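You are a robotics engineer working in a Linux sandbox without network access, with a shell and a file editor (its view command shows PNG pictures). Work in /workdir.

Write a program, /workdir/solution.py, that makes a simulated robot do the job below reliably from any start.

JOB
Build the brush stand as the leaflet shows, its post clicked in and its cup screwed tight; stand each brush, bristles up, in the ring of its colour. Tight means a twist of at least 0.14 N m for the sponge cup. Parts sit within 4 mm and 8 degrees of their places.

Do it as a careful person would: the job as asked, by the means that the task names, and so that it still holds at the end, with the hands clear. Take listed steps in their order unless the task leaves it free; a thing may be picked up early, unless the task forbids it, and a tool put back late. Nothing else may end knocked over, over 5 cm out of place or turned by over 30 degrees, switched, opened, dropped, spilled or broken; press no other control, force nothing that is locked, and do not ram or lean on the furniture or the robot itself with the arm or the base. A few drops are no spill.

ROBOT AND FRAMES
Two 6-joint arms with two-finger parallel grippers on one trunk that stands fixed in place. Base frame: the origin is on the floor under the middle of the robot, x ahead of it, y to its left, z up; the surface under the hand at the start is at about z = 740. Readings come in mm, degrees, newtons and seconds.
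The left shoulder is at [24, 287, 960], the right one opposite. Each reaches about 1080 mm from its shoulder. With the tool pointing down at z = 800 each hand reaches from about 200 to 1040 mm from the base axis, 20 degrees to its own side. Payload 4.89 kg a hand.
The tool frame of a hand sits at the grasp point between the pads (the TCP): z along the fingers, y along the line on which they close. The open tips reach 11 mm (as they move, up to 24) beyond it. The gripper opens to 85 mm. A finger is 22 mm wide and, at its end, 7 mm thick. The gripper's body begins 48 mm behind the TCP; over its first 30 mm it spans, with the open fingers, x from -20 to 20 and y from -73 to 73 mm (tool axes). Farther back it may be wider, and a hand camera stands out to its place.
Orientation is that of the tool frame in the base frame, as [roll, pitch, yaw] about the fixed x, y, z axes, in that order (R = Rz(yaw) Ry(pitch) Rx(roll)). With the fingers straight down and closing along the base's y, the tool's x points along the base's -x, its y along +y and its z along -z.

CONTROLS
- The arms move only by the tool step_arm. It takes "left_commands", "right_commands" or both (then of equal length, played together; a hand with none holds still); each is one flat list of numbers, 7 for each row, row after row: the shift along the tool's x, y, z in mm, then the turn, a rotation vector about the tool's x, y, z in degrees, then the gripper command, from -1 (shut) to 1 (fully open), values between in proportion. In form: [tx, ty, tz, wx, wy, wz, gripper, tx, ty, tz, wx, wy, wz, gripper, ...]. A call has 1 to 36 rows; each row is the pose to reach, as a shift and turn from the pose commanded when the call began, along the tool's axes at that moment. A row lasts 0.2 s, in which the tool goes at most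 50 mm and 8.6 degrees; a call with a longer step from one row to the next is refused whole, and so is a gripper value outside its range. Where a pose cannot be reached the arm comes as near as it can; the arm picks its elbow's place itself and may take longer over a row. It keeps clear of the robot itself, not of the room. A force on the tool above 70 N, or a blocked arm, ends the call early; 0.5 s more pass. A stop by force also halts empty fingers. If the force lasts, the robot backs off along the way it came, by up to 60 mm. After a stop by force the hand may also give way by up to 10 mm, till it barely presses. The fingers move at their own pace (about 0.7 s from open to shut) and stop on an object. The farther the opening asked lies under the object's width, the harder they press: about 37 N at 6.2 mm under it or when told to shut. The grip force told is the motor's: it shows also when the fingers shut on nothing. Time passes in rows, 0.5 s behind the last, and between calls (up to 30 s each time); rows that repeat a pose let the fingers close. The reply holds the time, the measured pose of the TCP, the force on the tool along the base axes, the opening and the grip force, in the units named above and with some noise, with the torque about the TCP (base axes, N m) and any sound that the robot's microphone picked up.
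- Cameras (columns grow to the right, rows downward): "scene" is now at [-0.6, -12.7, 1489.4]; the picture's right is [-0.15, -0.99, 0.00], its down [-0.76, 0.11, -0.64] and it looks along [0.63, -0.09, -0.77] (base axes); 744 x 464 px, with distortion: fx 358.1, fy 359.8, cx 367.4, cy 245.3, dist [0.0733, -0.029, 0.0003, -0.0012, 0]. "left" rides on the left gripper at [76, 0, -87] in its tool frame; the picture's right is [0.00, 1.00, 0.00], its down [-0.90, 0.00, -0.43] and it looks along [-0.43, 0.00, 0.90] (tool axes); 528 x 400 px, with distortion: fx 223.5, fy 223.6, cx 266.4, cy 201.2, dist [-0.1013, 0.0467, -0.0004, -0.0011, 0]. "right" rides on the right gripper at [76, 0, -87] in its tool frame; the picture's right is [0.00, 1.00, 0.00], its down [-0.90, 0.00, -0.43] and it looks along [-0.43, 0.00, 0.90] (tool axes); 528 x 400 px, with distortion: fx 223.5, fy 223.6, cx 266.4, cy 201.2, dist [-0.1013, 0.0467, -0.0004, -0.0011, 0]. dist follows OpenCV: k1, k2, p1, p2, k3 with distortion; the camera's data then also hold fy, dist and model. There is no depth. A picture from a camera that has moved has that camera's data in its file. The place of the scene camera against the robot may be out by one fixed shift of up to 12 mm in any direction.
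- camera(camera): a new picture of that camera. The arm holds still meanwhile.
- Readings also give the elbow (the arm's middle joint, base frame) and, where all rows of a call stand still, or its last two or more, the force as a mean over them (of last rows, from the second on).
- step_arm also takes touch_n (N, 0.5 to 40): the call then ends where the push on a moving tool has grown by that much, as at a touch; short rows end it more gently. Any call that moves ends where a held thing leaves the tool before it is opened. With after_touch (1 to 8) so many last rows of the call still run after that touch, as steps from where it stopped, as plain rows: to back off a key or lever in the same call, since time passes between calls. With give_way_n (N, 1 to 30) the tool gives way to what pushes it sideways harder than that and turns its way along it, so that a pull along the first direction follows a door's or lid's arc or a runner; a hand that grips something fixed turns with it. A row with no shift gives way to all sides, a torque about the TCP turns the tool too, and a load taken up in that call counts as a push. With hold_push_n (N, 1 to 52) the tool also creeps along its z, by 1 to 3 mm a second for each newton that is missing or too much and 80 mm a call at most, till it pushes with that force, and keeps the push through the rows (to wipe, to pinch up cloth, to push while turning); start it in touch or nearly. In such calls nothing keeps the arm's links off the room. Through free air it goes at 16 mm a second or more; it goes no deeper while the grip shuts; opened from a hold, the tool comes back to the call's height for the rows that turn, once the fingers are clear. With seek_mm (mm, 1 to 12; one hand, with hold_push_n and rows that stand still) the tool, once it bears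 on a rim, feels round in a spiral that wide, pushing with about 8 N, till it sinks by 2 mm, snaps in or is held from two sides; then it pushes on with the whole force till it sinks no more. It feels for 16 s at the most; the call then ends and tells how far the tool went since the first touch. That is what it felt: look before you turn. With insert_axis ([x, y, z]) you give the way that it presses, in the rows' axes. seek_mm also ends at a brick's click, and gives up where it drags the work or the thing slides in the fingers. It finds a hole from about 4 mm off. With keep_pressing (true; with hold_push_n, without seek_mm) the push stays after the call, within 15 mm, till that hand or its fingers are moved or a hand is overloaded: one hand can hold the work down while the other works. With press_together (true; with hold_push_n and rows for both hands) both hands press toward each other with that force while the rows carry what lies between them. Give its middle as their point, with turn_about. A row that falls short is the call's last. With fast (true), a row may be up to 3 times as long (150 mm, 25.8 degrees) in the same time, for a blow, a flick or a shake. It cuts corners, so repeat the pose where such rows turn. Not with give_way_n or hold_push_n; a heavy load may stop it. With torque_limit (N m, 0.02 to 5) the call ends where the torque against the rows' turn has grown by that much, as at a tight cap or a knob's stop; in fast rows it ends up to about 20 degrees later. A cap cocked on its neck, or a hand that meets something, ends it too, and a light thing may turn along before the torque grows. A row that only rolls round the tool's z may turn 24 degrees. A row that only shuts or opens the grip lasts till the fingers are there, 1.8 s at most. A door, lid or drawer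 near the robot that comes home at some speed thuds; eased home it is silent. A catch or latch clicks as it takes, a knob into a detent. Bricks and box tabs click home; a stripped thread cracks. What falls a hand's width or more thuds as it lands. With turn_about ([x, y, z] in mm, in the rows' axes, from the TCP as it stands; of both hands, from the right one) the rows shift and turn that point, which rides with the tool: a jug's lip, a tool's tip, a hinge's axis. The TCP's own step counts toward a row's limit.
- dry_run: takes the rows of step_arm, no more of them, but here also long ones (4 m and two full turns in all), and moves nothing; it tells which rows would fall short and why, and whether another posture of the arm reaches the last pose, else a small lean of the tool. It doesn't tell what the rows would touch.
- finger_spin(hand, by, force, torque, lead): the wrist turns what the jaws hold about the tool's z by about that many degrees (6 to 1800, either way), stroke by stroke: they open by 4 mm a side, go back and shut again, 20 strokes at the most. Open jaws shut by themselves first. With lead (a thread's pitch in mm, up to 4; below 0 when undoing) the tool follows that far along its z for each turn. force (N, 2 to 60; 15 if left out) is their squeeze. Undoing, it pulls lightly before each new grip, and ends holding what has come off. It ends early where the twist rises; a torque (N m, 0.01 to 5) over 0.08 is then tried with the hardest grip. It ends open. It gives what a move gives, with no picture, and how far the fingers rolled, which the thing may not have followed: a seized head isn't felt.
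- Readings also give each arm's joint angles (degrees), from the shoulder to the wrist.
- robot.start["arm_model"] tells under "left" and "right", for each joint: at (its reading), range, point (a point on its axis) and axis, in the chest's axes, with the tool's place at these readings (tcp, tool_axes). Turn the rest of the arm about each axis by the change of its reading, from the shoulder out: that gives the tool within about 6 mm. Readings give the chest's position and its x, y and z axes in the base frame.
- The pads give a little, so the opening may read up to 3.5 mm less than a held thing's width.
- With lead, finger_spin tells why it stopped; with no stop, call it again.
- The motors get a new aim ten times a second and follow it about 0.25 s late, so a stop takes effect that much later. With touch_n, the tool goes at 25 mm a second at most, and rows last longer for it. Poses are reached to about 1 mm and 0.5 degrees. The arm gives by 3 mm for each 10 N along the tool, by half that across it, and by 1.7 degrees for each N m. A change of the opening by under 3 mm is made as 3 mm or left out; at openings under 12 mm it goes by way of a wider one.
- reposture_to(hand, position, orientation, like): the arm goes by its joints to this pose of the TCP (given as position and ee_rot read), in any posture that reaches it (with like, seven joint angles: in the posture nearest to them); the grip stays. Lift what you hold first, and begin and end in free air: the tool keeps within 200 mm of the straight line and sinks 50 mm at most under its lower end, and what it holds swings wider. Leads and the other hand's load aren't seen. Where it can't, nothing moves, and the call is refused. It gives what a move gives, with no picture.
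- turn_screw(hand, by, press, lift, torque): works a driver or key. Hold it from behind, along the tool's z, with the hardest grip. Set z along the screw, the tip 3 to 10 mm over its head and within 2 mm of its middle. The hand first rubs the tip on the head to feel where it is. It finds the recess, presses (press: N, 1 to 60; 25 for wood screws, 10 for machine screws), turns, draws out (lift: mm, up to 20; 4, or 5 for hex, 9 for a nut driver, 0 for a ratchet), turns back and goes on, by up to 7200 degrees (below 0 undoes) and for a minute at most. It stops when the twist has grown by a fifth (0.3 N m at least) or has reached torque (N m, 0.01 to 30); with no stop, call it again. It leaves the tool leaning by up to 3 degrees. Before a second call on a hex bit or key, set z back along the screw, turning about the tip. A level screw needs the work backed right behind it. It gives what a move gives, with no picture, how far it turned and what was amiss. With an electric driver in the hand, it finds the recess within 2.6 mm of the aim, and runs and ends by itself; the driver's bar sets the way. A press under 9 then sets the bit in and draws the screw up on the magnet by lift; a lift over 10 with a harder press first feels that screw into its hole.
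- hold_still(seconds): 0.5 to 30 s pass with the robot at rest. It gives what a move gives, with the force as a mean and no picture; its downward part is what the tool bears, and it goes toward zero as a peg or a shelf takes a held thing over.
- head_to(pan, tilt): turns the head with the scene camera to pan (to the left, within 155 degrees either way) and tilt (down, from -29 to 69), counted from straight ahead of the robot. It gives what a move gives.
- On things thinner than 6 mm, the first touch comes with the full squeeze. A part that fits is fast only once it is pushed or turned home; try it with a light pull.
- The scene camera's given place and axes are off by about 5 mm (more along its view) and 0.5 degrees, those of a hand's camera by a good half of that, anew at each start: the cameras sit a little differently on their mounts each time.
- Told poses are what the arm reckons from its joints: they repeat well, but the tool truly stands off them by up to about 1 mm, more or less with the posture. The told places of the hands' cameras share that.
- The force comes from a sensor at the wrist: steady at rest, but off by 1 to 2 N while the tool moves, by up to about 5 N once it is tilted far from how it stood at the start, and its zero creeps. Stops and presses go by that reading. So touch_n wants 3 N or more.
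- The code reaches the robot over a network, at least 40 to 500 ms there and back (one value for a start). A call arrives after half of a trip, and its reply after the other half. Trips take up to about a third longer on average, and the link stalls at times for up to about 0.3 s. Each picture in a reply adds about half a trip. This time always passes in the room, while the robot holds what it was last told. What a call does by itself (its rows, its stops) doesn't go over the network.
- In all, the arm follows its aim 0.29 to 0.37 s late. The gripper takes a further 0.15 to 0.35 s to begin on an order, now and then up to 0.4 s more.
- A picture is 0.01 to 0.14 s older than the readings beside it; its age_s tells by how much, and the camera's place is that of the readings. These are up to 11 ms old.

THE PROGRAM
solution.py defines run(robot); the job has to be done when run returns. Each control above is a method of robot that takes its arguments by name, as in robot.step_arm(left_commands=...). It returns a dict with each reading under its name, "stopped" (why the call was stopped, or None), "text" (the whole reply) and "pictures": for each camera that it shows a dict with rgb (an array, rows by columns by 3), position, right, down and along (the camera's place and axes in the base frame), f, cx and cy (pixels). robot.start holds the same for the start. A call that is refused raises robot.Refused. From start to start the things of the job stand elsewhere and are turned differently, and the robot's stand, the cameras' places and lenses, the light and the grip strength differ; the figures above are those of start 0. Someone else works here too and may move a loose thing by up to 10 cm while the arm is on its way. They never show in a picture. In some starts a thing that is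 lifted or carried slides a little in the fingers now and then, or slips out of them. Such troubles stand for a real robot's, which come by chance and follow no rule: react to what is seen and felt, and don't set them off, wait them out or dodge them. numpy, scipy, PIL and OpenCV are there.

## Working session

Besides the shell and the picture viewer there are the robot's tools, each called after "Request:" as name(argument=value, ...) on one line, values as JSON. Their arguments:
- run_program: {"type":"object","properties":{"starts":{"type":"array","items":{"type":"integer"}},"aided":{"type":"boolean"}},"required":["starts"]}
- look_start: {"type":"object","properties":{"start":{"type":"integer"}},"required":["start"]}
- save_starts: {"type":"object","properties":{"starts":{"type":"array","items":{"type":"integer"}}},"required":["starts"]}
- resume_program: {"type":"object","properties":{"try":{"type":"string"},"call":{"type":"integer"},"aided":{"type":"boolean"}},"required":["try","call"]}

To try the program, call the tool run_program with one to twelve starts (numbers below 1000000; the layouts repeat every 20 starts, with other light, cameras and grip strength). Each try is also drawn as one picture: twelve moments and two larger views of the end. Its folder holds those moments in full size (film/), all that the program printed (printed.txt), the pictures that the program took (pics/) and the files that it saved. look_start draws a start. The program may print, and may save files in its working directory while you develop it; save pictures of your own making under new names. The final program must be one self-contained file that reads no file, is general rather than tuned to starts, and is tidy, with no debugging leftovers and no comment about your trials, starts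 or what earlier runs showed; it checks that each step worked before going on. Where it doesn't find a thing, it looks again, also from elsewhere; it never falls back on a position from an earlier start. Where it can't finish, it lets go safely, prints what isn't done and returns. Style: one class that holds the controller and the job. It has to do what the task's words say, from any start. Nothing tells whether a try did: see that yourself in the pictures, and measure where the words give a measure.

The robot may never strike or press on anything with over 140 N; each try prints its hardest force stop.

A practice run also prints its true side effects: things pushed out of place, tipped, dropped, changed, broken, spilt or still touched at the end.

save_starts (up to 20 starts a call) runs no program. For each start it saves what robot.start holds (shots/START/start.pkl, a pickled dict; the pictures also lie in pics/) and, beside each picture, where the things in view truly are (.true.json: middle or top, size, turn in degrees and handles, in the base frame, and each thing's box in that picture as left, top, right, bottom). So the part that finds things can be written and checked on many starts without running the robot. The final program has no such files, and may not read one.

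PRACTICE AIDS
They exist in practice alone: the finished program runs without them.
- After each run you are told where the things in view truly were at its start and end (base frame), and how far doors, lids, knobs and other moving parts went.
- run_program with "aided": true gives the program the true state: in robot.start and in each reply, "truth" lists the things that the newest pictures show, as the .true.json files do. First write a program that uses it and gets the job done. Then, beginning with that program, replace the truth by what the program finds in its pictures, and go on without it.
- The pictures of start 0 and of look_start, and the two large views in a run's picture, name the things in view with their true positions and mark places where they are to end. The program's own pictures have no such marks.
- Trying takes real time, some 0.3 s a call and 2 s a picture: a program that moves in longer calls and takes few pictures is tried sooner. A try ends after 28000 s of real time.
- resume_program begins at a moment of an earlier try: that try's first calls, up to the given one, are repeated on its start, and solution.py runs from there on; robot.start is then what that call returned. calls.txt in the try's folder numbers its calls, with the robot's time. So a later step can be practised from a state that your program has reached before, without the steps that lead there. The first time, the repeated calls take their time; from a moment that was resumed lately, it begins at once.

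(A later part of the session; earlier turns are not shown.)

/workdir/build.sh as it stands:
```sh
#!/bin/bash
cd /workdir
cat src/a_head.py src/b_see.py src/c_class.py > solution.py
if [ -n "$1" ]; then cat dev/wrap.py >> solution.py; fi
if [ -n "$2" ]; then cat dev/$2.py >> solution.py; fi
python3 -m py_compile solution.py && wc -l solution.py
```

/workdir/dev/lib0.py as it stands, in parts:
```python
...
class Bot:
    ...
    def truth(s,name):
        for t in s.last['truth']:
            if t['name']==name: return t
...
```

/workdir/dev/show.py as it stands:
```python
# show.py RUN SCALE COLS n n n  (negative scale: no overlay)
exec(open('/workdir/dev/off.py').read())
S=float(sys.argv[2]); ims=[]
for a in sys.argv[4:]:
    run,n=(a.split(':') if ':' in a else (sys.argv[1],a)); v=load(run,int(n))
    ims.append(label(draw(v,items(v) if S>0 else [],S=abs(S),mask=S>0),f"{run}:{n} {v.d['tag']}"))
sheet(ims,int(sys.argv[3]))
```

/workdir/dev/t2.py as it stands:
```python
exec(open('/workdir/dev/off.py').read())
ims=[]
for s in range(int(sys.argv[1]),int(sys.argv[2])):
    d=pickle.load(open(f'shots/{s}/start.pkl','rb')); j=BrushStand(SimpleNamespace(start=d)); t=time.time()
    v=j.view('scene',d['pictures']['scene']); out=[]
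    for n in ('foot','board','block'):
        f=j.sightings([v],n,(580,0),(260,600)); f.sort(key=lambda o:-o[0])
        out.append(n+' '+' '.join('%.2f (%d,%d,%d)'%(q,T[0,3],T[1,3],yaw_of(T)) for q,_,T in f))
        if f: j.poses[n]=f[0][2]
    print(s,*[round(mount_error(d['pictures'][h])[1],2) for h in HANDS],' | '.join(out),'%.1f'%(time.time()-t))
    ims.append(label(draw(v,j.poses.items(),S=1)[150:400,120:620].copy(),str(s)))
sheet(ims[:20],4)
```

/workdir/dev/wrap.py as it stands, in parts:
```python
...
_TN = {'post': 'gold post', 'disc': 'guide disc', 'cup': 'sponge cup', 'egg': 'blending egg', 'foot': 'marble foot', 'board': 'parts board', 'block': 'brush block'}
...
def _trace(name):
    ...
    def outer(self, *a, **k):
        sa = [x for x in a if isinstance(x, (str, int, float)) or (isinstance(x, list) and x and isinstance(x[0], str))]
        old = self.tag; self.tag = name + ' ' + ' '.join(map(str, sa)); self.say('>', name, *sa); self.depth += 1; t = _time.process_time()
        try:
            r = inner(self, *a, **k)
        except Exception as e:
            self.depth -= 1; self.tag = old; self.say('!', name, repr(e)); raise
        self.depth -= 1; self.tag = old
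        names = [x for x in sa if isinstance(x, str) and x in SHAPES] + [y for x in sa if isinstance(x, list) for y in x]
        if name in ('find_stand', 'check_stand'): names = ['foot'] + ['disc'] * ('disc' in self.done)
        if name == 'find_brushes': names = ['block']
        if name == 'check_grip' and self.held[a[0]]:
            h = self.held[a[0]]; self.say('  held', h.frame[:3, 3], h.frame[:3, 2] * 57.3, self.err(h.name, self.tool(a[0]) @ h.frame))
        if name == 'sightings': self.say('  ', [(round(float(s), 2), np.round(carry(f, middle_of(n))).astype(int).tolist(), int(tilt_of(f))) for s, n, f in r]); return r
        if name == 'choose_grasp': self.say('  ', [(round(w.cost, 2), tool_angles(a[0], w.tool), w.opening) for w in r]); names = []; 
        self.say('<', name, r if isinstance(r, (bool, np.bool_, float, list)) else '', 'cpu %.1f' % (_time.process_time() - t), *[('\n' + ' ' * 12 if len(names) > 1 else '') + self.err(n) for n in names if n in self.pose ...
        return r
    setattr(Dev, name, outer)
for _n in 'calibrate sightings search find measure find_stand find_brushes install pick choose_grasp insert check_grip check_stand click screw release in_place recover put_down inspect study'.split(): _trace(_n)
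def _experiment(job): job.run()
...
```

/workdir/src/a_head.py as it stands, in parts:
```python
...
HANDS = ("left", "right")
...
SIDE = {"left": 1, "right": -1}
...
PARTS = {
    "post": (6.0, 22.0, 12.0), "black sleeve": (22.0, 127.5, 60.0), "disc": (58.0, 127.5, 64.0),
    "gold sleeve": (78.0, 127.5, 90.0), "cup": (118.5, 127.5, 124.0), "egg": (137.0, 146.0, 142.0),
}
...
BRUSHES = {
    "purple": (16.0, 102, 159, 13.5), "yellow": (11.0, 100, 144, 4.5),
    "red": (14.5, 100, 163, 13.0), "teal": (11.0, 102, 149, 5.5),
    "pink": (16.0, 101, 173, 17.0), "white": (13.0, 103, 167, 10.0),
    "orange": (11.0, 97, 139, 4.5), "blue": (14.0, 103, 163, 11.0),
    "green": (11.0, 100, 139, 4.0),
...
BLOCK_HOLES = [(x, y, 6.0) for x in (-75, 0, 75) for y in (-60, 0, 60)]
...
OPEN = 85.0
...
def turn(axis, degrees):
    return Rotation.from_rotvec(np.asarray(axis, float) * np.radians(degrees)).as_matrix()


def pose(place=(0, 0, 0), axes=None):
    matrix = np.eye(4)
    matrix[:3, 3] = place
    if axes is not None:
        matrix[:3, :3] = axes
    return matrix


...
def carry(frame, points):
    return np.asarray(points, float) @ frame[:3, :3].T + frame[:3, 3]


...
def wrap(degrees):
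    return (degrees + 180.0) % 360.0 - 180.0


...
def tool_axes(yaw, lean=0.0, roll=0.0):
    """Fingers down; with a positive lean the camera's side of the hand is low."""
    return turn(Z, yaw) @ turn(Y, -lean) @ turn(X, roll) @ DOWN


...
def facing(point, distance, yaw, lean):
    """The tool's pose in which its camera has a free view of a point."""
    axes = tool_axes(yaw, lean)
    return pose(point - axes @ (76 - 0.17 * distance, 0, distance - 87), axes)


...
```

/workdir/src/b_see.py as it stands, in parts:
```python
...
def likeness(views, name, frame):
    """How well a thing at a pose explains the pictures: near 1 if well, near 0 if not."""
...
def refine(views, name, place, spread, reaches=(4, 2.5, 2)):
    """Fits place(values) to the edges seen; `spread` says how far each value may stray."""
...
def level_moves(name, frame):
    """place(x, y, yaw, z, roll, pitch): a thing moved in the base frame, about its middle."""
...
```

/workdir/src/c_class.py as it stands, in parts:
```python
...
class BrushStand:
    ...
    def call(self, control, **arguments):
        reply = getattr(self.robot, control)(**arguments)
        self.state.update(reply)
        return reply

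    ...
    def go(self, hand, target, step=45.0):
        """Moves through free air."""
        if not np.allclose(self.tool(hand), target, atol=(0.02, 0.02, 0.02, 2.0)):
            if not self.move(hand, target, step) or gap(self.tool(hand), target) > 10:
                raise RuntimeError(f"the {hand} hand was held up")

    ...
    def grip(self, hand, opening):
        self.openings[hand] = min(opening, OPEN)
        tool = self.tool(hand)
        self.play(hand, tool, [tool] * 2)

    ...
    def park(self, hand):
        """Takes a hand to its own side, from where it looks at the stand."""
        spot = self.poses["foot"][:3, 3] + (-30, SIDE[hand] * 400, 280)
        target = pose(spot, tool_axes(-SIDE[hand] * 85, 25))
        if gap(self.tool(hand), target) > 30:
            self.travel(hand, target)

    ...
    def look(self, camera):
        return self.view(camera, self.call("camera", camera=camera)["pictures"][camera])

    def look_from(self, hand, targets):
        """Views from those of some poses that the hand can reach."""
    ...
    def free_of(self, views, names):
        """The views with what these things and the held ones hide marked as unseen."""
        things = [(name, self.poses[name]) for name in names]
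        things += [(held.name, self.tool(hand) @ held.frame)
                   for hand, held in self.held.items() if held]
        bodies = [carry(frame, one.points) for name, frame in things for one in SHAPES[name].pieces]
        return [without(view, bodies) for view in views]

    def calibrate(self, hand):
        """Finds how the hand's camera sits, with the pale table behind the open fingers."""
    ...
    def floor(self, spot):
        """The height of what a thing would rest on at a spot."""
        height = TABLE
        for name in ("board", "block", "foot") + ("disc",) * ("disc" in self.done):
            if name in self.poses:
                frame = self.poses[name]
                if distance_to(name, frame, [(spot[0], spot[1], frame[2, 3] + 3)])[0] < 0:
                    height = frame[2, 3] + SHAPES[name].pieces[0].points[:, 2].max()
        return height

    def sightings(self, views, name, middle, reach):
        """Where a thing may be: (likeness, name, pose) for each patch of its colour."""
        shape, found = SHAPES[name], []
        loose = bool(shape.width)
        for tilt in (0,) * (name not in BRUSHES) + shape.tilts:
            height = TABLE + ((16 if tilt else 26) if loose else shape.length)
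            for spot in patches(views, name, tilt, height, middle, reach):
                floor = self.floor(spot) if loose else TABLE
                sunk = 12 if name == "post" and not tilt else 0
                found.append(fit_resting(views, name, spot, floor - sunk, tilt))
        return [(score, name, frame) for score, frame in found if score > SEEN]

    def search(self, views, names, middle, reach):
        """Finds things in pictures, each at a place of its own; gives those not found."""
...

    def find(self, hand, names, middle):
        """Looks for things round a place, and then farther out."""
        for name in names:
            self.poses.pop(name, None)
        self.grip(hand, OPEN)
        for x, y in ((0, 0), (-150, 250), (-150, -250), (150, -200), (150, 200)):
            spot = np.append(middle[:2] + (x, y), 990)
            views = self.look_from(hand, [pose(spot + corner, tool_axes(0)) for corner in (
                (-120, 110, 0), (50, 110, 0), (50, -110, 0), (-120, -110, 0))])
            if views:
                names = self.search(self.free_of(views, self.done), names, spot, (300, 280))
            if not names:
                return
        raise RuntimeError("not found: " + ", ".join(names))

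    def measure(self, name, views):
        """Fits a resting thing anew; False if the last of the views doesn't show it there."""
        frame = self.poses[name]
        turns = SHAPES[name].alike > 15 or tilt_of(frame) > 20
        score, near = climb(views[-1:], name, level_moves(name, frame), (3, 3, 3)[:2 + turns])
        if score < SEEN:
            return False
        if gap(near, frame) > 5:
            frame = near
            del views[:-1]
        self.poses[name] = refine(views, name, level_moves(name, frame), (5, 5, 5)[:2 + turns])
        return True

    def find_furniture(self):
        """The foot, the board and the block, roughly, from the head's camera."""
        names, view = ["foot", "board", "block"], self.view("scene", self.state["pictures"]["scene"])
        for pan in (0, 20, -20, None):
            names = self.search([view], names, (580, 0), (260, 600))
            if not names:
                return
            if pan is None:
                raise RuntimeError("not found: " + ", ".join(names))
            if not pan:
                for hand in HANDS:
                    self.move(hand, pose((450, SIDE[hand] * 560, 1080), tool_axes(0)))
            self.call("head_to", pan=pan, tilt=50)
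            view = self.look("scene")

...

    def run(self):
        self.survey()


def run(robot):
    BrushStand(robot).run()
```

```bash
cd /workdir && python3 - <<'EOF'
s=open('src/c_class.py').read()
s=s.replace("if loose else shape.length)","if loose else shape.length / 2)")
s=s.replace("frame[2, 3] + 3)])[0] < 0:","frame[2, 3] + 3)])[0] < 6:")
a=s.index('    def find(self'); b=s.index('    def measure(')
s=s[:a]+'''    def sweep(self, hand, spot):
        """Views from above, all round a spot."""
        self.grip(hand, OPEN)
        return self.look_from(hand, [pose((spot[0] + x, spot[1] + y, 990), tool_axes(0)) for x, y in (
            (-120, -110), (50, -110), (50, 110), (-120, 110))])

    def find(self, hand, names, middle):
        """Looks for things round a place, and then farther out."""
        for name in names:
            self.poses.pop(name, None)
        for shift in ((0, 0), (-150, 250), (-150, -250), (150, -200), (150, 200)):
            if names and (views := self.sweep(hand, middle[:2] + shift)):
                names = self.search(self.free_of(views, self.done), names, middle[:2] + shift,
                                    (300, 280))
        if names:
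            raise RuntimeError("not found: " + ", ".join(names))

'''+s[b:]
a=s.index('    def find_furniture('); b=s.index('    def run(self)')
s=s[:a]+'''    def locate(self, name, views):
        """Finds the foot, the board or the block exactly, near where it was seen."""
        if not views or self.search(views, [name], self.poses[name][:2, 3], (220, 220)):
            raise RuntimeError(f"the {name} is not where it was")
        self.poses[name] = refine(views, name, level_moves(name, self.poses[name]), (5, 5, 5))

    def overview(self):
        """Finds the foot, the board and the block roughly, with the head's camera."""
        view = self.view("scene", self.robot.start["pictures"]["scene"])
        for pan in (0, 20, -20, None):
            if not self.search([view], ["foot"], (580, 0), (300, 600)):
                if not self.search([view], ["board", "block"], self.poses["foot"][:2, 3], (230, 450)):
                    return
            if pan is None:
                raise RuntimeError("the foot, the board or the block is not in view")
            for hand in HANDS:
                self.go(hand, pose((450, SIDE[hand] * 560, 1080), tool_axes(0)))
            self.call("head_to", pan=pan, tilt=50)
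            view = self.look("scene")

    def find_foot(self, hand):
        top = carry(self.poses["foot"], 22 * Z)
        self.locate("foot", self.look_from(hand, [facing(top, 290, yaw, 10) for yaw in (-40, 20)]))

    def find_brushes(self, hand):
        """Finds the block, and which brush stands in which of its holes."""
        top = carry(self.poses["block"], 60 * Z)
        views = self.look_from(hand, [facing(top, 300, yaw, 25) for yaw in (-20, 35, 80)])
        self.locate("block", views)
        holes = [pose(hole) for hole in carry(self.poses["block"], BLOCK_HOLES)]
        scores = np.array([[likeness(views, name, hole) for hole in holes] for name in BRUSHES])
        for name, hole in zip(BRUSHES, linear_sum_assignment(-scores)[1]):
            self.poses[name] = holes[hole]

    def find_parts(self, hand):
        middle = self.poses["board"][:3, 3]
        views = self.sweep(hand, middle)
        self.locate("board", views)
        self.find(hand, self.search(views, list(PARTS), middle, (300, 280)), middle)

    def survey(self):
        for hand in HANDS:
            self.calibrate(hand)
        self.overview()
        self.poses["leaflet"] = pose(self.poses["foot"][:3, 3] + 160 * X, turn(Y, 35))
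        self.park("left")
        self.find_brushes("right")
        self.park("right")
        self.find_foot("left")
        self.poses["leaflet"] = self.poses["foot"] @ pose(168 * X, turn(Y, 35))
        self.find_parts("left")

'''+s[b:]
open('src/c_class.py','w').write(s)
s=open('dev/wrap.py').read()
s=s.replace("'find_stand', 'check_stand'","'find_foot', 'check_stand'").replace("measure find_stand","measure find_foot locate")
open('dev/wrap.py','w').write(s)
EOF
sed -i "s/for n in ('foot','board','block'):/for n in ('block',):/" dev/t2.py; python3 dev/t2.py 0 60 | awk '{printf "%s %s; ", $5,$6}'; ./build.sh dev
```

```text
0.78 (576,-293,3); 0.91 (532,-226,6); 0.84 (509,-221,1); 0.78 (668,-302,0); 0.75 (661,-286,1); 0.78 (505,-335,-4); 0.80 (575,-382,0); 0.74 (612,-184,166); 0.79 (673,-245,0); 0.77 (488,-278,1); 0.78 (500,-336,-3); 0.77 (650,-295,1); 0.79 (534,-299,-3); 0.80 (596,-291,7); 0.79 (487,-201,-2); 0.88 (572,-279,0); 0.79 (572,-397,-4); 0.83 (474,-159,4); 0.75 (576,-296,172); 0.81 (539,-279,0); 0.79 (571,-308,3); 0.76 (552,-240,9); 0.76 (516,-235,1); 0.79 (650,-315,0); 0.74 (659,-269,0); 0.79 (517,-345,-4); 0.81 (562,-379,1); 0.72 (628,-194,166); 0.79 (659,-247,0); 0.80 (475,-289,0); 0.77 (509,-339,-4); 0.84 (632,-299,-1); 0.78 (526,-290,-3); 0.80 (590,-289,7); 0.77 (492,-177,-3); 0.78 (553,-295,1); 0.78 (581,-392,-3); 0.80 (483,-176,5); 0.78 (581,-304,171); 0.79 (564,-280,3); 0.81 (589,-303,4); 0.83 (538,-212,5); 0.79 (519,-219,1); 0.87 (658,-312,1); 0.79 (662,-274,-1); 0.79 (495,-327,-6); 0.82 (574,-388,1); 0.74 (639,-197,166); 0.76 (673,-241,0); 0.84 (480,-291,0); 0.80 (511,-341,174); 0.80 (652,-304,0); 0.77 (554,-279,-3); 0.79 (609,-290,6); 0.79 (482,-178,-3); 0.75 (534,-280,0); 0.79 (564,-400,-4); 0.80 (472,-179,3); 0.83 (576,-287,171); 0.78 (577,-290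,1); 1006 solution.py
```

Request:
run_program(starts=[1], aided=true)

```text
start 1: the program ran to its end; ended at 99 s after 76 calls; force stops 0; side effects: none; picture: runs/010_start1/film.png
truly, at the start (base frame, mm): black sleeve middle [446.0, 270.0, 774.0], turned 137.0 degrees; guide disc middle [634.0, 233.0, 766.0], turned -91.0 degrees; gold sleeve middle [495.0, 239.0, 776.0], turned 170.0 degrees; blending egg middle [466.0, 167.0, 783.0], turned -91.0 degrees; pink powder brush middle [620.0, -222.0, 832.0], turned -85.0 degrees; teal crease brush middle [465.0, -175.0, 820.0], turned -85.0 degrees; red blush brush middle [540.0, -169.0, 828.0], turned -85.0 degrees; yellow shadow brush middle [475.0, -294.0, 818.0], turned -85.0 degrees; purple buffing brush middle [550.0, -288.0, 826.0], turned -85.0 degrees; green brow brush middle [545.0, -228.0, 816.0], turned -85.0 degrees; blue contour brush middle [625.0, -282.0, 828.0], turned -85.0 degrees; orange smudge brush middle [470.0, -235.0, 816.0], turned -85.0 degrees; white highlight brush middle [615.0, -162.0, 830.0], turned -85.0 degrees; gold post middle [531.0, 313.0, 805.0], turned -91.0 degrees; sponge cup middle [440.0, 365.0, 758.0], turned 44.0 degrees; parts board middle [582.0, 234.0, 748.0], turned -91.0 degrees
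truly, at the end (base frame, mm): black sleeve middle [446.0, 270.0, 774.0], turned 137.0 degrees; guide disc middle [634.0, 233.0, 766.0], turned -91.0 degrees; gold sleeve middle [495.0, 239.0, 776.0], turned 170.0 degrees; blending egg middle [466.0, 167.0, 783.0], turned -91.0 degrees; pink powder brush middle [620.0, -222.0, 832.0], turned -85.0 degrees; teal crease brush middle [465.0, -175.0, 820.0], turned -85.0 degrees; red blush brush middle [540.0, -169.0, 828.0], turned -85.0 degrees; yellow shadow brush middle [475.0, -294.0, 818.0], turned -85.0 degrees; purple buffing brush middle [550.0, -288.0, 826.0], turned -85.0 degrees; green brow brush middle [545.0, -228.0, 816.0], turned -85.0 degrees; blue contour brush middle [625.0, -282.0, 828.0], turned -85.0 degrees; orange smudge brush middle [470.0, -235.0, 816.0], turned -85.0 degrees; white highlight brush middle [615.0, -162.0, 830.0], turned -85.0 degrees; gold post middle [531.0, 313.0, 805.0], turned -91.0 degrees; sponge cup middle [440.0, 365.0, 758.0], turned 44.0 degrees; brush block middle [545.0, -229.0, 758.0], turned -85.0 degrees
real 66 cpu 13
```

```bash
cd /workdir && cut -c1-200 runs/010_start1/log.txt | sed 's/ F \[[^]]*\]//; s/ g 85.*//'; python3 dev/show.py 010 1 3 2 3 4 5 6 7 8 9 10
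```

```text
   0.0  > calibrate left
   0.0  < calibrate  cpu 0.3
   0.0  > calibrate right
   0.0  < calibrate  cpu 0.1
   0.0  * view 1 scene
   0.0  > search ['foot']
   0.0   > sightings foot
   0.0      [(0.75, [561, 1, 751], 0)]
   0.0  < search [] cpu 0.3 foot [564.6   0.8 751. ] yaw -0.1 tilt 0.0
   0.0  > search ['board', 'block']
   0.0   > sightings board
   0.0      [(0.79, [571, 234, 748], 0)]
   0.0   > sightings block
   0.0      [(0.91, [533, -227, 758], 0)]
   0.0  < search [] cpu 0.1 
            board [571.4 234.1 748. ] yaw -0.5 tilt 0.0 | err [-10.6   0.1   0. ] yaw -1.0 tilt 0 
            block [ 533.1 -227.1  758. ] yaw 6.6 tilt 0.0
   4.4  . step l [ 530.4  400.3 1045.8] [-84.9  25.    0.3]
   5.9  . step l [ 530.7  401.3 1019.9] [-85.1  25.   -0.3]
   5.9  > find_brushes right
   8.7   . step r [ 469.3 -204.9 1014.2] [-20.3  25.1   0.3]
  10.2   . step r [ 470.5 -203.5 1003.4] [-19.5  25.2  -0.2]
  10.2   * view 2 right
  13.9   . step r [ 477.8 -265.2 1003.7] [34.7 25.  -0.1]
  13.9   * view 3 right
  17.4   . step r [ 520.7 -293.4 1003.4] [79.8 24.9  0.3]
  17.4   * view 4 right
  17.4   > locate block
  17.4    > search ['block']
  17.4     > sightings block
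  17.4        [(0.77, [544, -231, 758], 0)]
  17.4    < search [] cpu 0.1 block [ 543.7 -231.   758. ] yaw 4.5 tilt 0.0 | err [-1.3 -2.   0. ] yaw 5.0 tilt 0
  17.4   < locate  cpu 0.1 block [ 544.  -230.7  758. ] yaw 4.7 tilt 0.0 | err [-1.  -1.7  0. ] yaw 5.0 tilt 0
  17.4  < find_brushes  cpu 0.5 block [ 544.  -230.7  758. ] yaw 4.7 tilt 0.0 | err [-1.  -1.7  0. ] yaw 5.0 tilt 0
  19.7  . step r [ 520.9 -293.3 1020.2] [79.8 24.9  0.2]
  21.6  . step r [ 531.1 -399.5 1019.7] [85.  25.1  0. ]
  21.6  > find_foot left
  25.1   . step l [ 553.5    6.2 1020.2] [-40.1   9.8   0.1]
  26.8   . step l [553.9   6.7 966. ] [-40.1  10.4  -0. ]
  26.8   * view 5 left
  30.7   . step l [551.8  -2.1 966.8] [20.2  9.9 -0.1]
  30.7   * view 6 left
  30.7   > locate foot
  30.7    > search ['foot']
  30.7     > sightings foot
  30.7        [(0.89, [572, 0, 751], 0)]
  30.7    < search [] cpu 0.4 foot [576.3   0.3 751. ] yaw -0.5 tilt 0.0 | err [0.3 0.3 0. ] yaw 0.0 tilt 0
  30.7   < locate  cpu 0.4 foot [576.5   0.2 751. ] yaw -0.4 tilt 0.0 | err [0.5 0.2 0. ] yaw 0.0 tilt 0
  30.7  < find_foot  cpu 0.5 foot [576.5   0.2 751. ] yaw -0.4 tilt 0.0 | err [0.5 0.2 0. ] yaw 0.0 tilt 0
  32.9  . step l [551.8  -2.1 966.9] [20.2  9.9 -0.1]
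  34.7  . step l [551.6  -2.1 990.3] [20.2  9.9 -0.1]
  36.8  . step l [452.3 123.9 989.6] [-0.  -0.2  0.1]
  36.8  * view 7 left
  39.7  . step l [621.2 124.  990.8] [ 0.  -0.1  0.2]
  39.7  * view 8 left
  42.8  . step l [621.3 344.1 990.6] [-0.  -0.1  0. ]
  42.8  * view 9 left
  45.7  . step l [451.6 344.  989.1] [-0.   0.2 -0.1]
  45.7  * view 10 left
  45.7  > locate board
  45.7   > search ['board']
  45.7    > sightings board
  45.7       [(0.84, [584, 235, 748], 0)]
  45.7   < search [] cpu 0.1 board [583.8 234.8 748. ] yaw -0.4 tilt 0.0 | err [1.8 0.8 0. ] yaw -1.0 tilt 0
  45.7  < locate  cpu 0.1 board [580.5 234.6 748. ] yaw -1.4 tilt 0.0 | err [-1.5  0.6  0. ] yaw -1.0 tilt 0
  45.7  > search ['post', 'black sleeve', 'disc', 'gold sleeve', 'cup', 'egg']
  45.7   > sightings post
  45.7      [(0.61, [532, 312, 804], 0)]
  45.7   > sightings black sleeve
  45.7      [(0.72, [446, 271, 774], 0), (0.34, [610, 160, 770], 89), (0.36, [619, 307, 770], 89), (0.56, [448, 268, 770], 89)]
  45.7   > sightings disc
  45.7      []
  45.7   > sightings gold sleeve
  45.7      [(0.34, [675, 270, 776], 0), (0.51, [440, 374, 760], 0), (0.65, [495, 240, 776], 0), (0.52, [441, 367, 754], 89), (0.39, [671, 271, 770], 89), (0.43, [492, 240, 770], 89)]
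  45.7   > sightings cup
  45.7      [(0.67, [437, 370, 754], 0), (0.37, [671, 269, 770], 0), (0.51, [495, 240, 770], 0), (0.68, [441, 368, 758], 69), (0.37, [677, 270, 774], 69), (0.48, [492, 235, 774], 69)]
  45.7   > sightings egg
  45.7      [(0.88, [464, 168, 783], 0), (0.76, [462, 162, 777], 77), (0.77, [461, 162, 775], 95), (0.76, [463, 162, 773], 114)]
  45.7  < search ['disc'] cpu 4.8 
            post [532.3 312.4 804.5] yaw 1.7 tilt 0.0 | err [ 1.3 -0.6 -0.5] yaw -1.0 tilt 0 
            black sleeve [446.2 270.7 774. ] yaw -0.0 tilt 0.0 | err [0.2 0.7 0. ] yaw 227.0 tilt 0 
            gold sleeve [494.8 239.7 776. ] yaw -0.0 tilt 0.0 | err [-0.2  0.7  0. ] yaw 260.0 tilt 0 
            cup [441.4 368.1 757.9] yaw 132.6 tilt 69.0 | err [ 1.4  3.1 -0.1] yaw 134.0 tilt 69 
            egg [464.2 168.2 783. ] yaw -0.0 tilt 0.0 | err [-1.8  1.2  0. ] yaw -1.0 tilt 0
  45.7  > find left ['disc']
  52.3   . step l [451.7 344.  989.2] [ 0.   0.2 -0.1]
  55.0   . step l [450.8 124.3 990.6] [ 0.1 -0.   0. ]
  55.0   * view 11 left
  57.9   . step l [622.  124.  990.7] [ 0.1 -0.1 -0.1]
  57.9   * view 12 left
  60.9   . step l [622.3 344.1 990.9] [ 0.  -0.1  0. ]
  60.9   * view 13 left
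  63.9   . step l [450.7 344.7 990. ] [0.  0.1 0. ]
  63.9   * view 14 left
  63.9   > search ['disc']
  63.9    > sightings disc
  63.9       []
  63.9   < search ['disc'] cpu 0.9
  66.5   . step l [450.9 344.7 990.2] [0.  0.1 0. ]
  69.0   . step l [302.  374.4 989.2] [-0.  -0.  -0.1]
  69.0   * view 15 left
  71.9   . step l [471.4 372.9 990.8] [ 0. -0.  0.]
  71.9   * view 16 left
  75.0   . step l [471.9 594.8 991.6] [-0.   0.4 -0.1]
  75.0   * view 17 left
  78.0   . step l [301.5 594.5 992.2] [-0.  -0.2  0.3]
  79.5   . step l [301.7 594.5 990. ] [-0.  -0.2  0.3]
  79.5   * view 18 left
  79.5   > search ['disc']
  79.5    > sightings disc
  79.5       []
  79.5   < search ['disc'] cpu 2.2
  83.5   . step l [301.8 594.5 990.1] [ 0.  -0.2  0.3]
  88.5   . step l [ 297.9 -126.2  994. ] [-0.4  0.1 -0.1]
  90.0   . step l [ 301.3 -126.   990.2] [ 0.1  0.1 -0.2]
  90.0   * view 19 left
  92.8   . step l [ 471.7 -125.1  990. ] [ 0.1 -0.  -0.1]
  92.8   * view 20 left
  95.9   . step l [471.1  93.8 990. ] [ 0.1 -0.1 -0.2]
  95.9   * view 21 left
  98.8   . step l [301.8  94.5 990.4] [0.1 0.1 0.3]
  98.8   * view 22 left
  98.8   > search ['disc']
  98.8    > sightings disc
  98.8       [(0.66, [143, -165, 750], 0)]
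  98.8   < search [] cpu 2.6 disc [ 139.5 -163.9  750. ] yaw 169.4 tilt 0.0 | err [-494.5 -396.9  -16. ] yaw -1.0 tilt 0
  98.8  < find  cpu 6.2 disc [ 139.5 -163.9  750. ] yaw 169.4 tilt 0.0 | err [-494.5 -396.9  -16. ] yaw -1.0 tilt 0
```

View /workdir/pics/a.png

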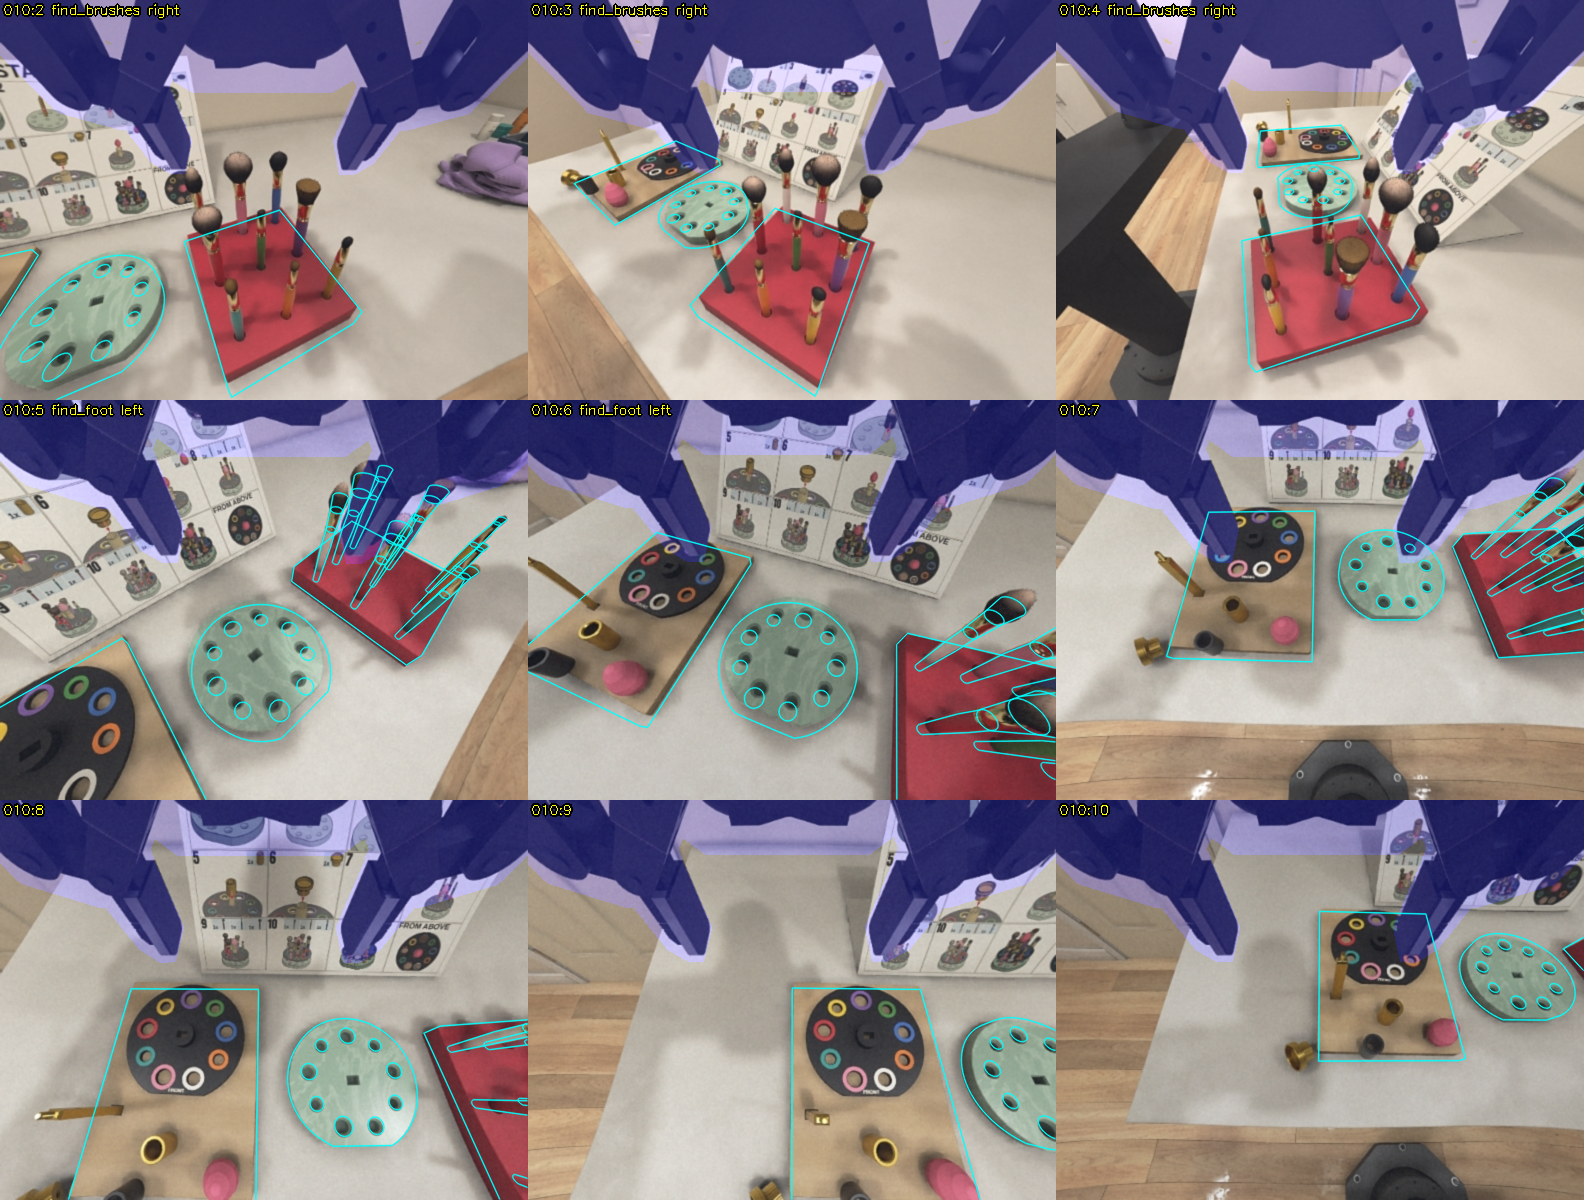

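```bash
cd /workdir && sed -i 's/(-120, -110), (50, -110), (50, 110), (-120, 110)/(-130, -110), (0, -110), (0, 110), (-130, 110)/' src/c_class.py && cat > dev/e1.py <<'EOF'
def _experiment(job):
    job.find = lambda *a: None
    job.search0 = job.search
    job.search = lambda views, names, *a: [] if 'cup' in names else job.search0(views, names, *a)
    job.survey()
    _pk.dump(job.truth, open('truth.pkl', 'wb'))
    for n in PARTS:
        t = job.truth[_TN.get(n, n)][0]
        if t['tilt'] > 5 or n == 'cup':
            job.tag = 'close ' + n
            job.look_from('left', [facing(np.array(t['centre']), 215, yaw, 15) for yaw in (-70, 0, 70)])
EOF
./build.sh dev e1
```

```text
1017 solution.py
```

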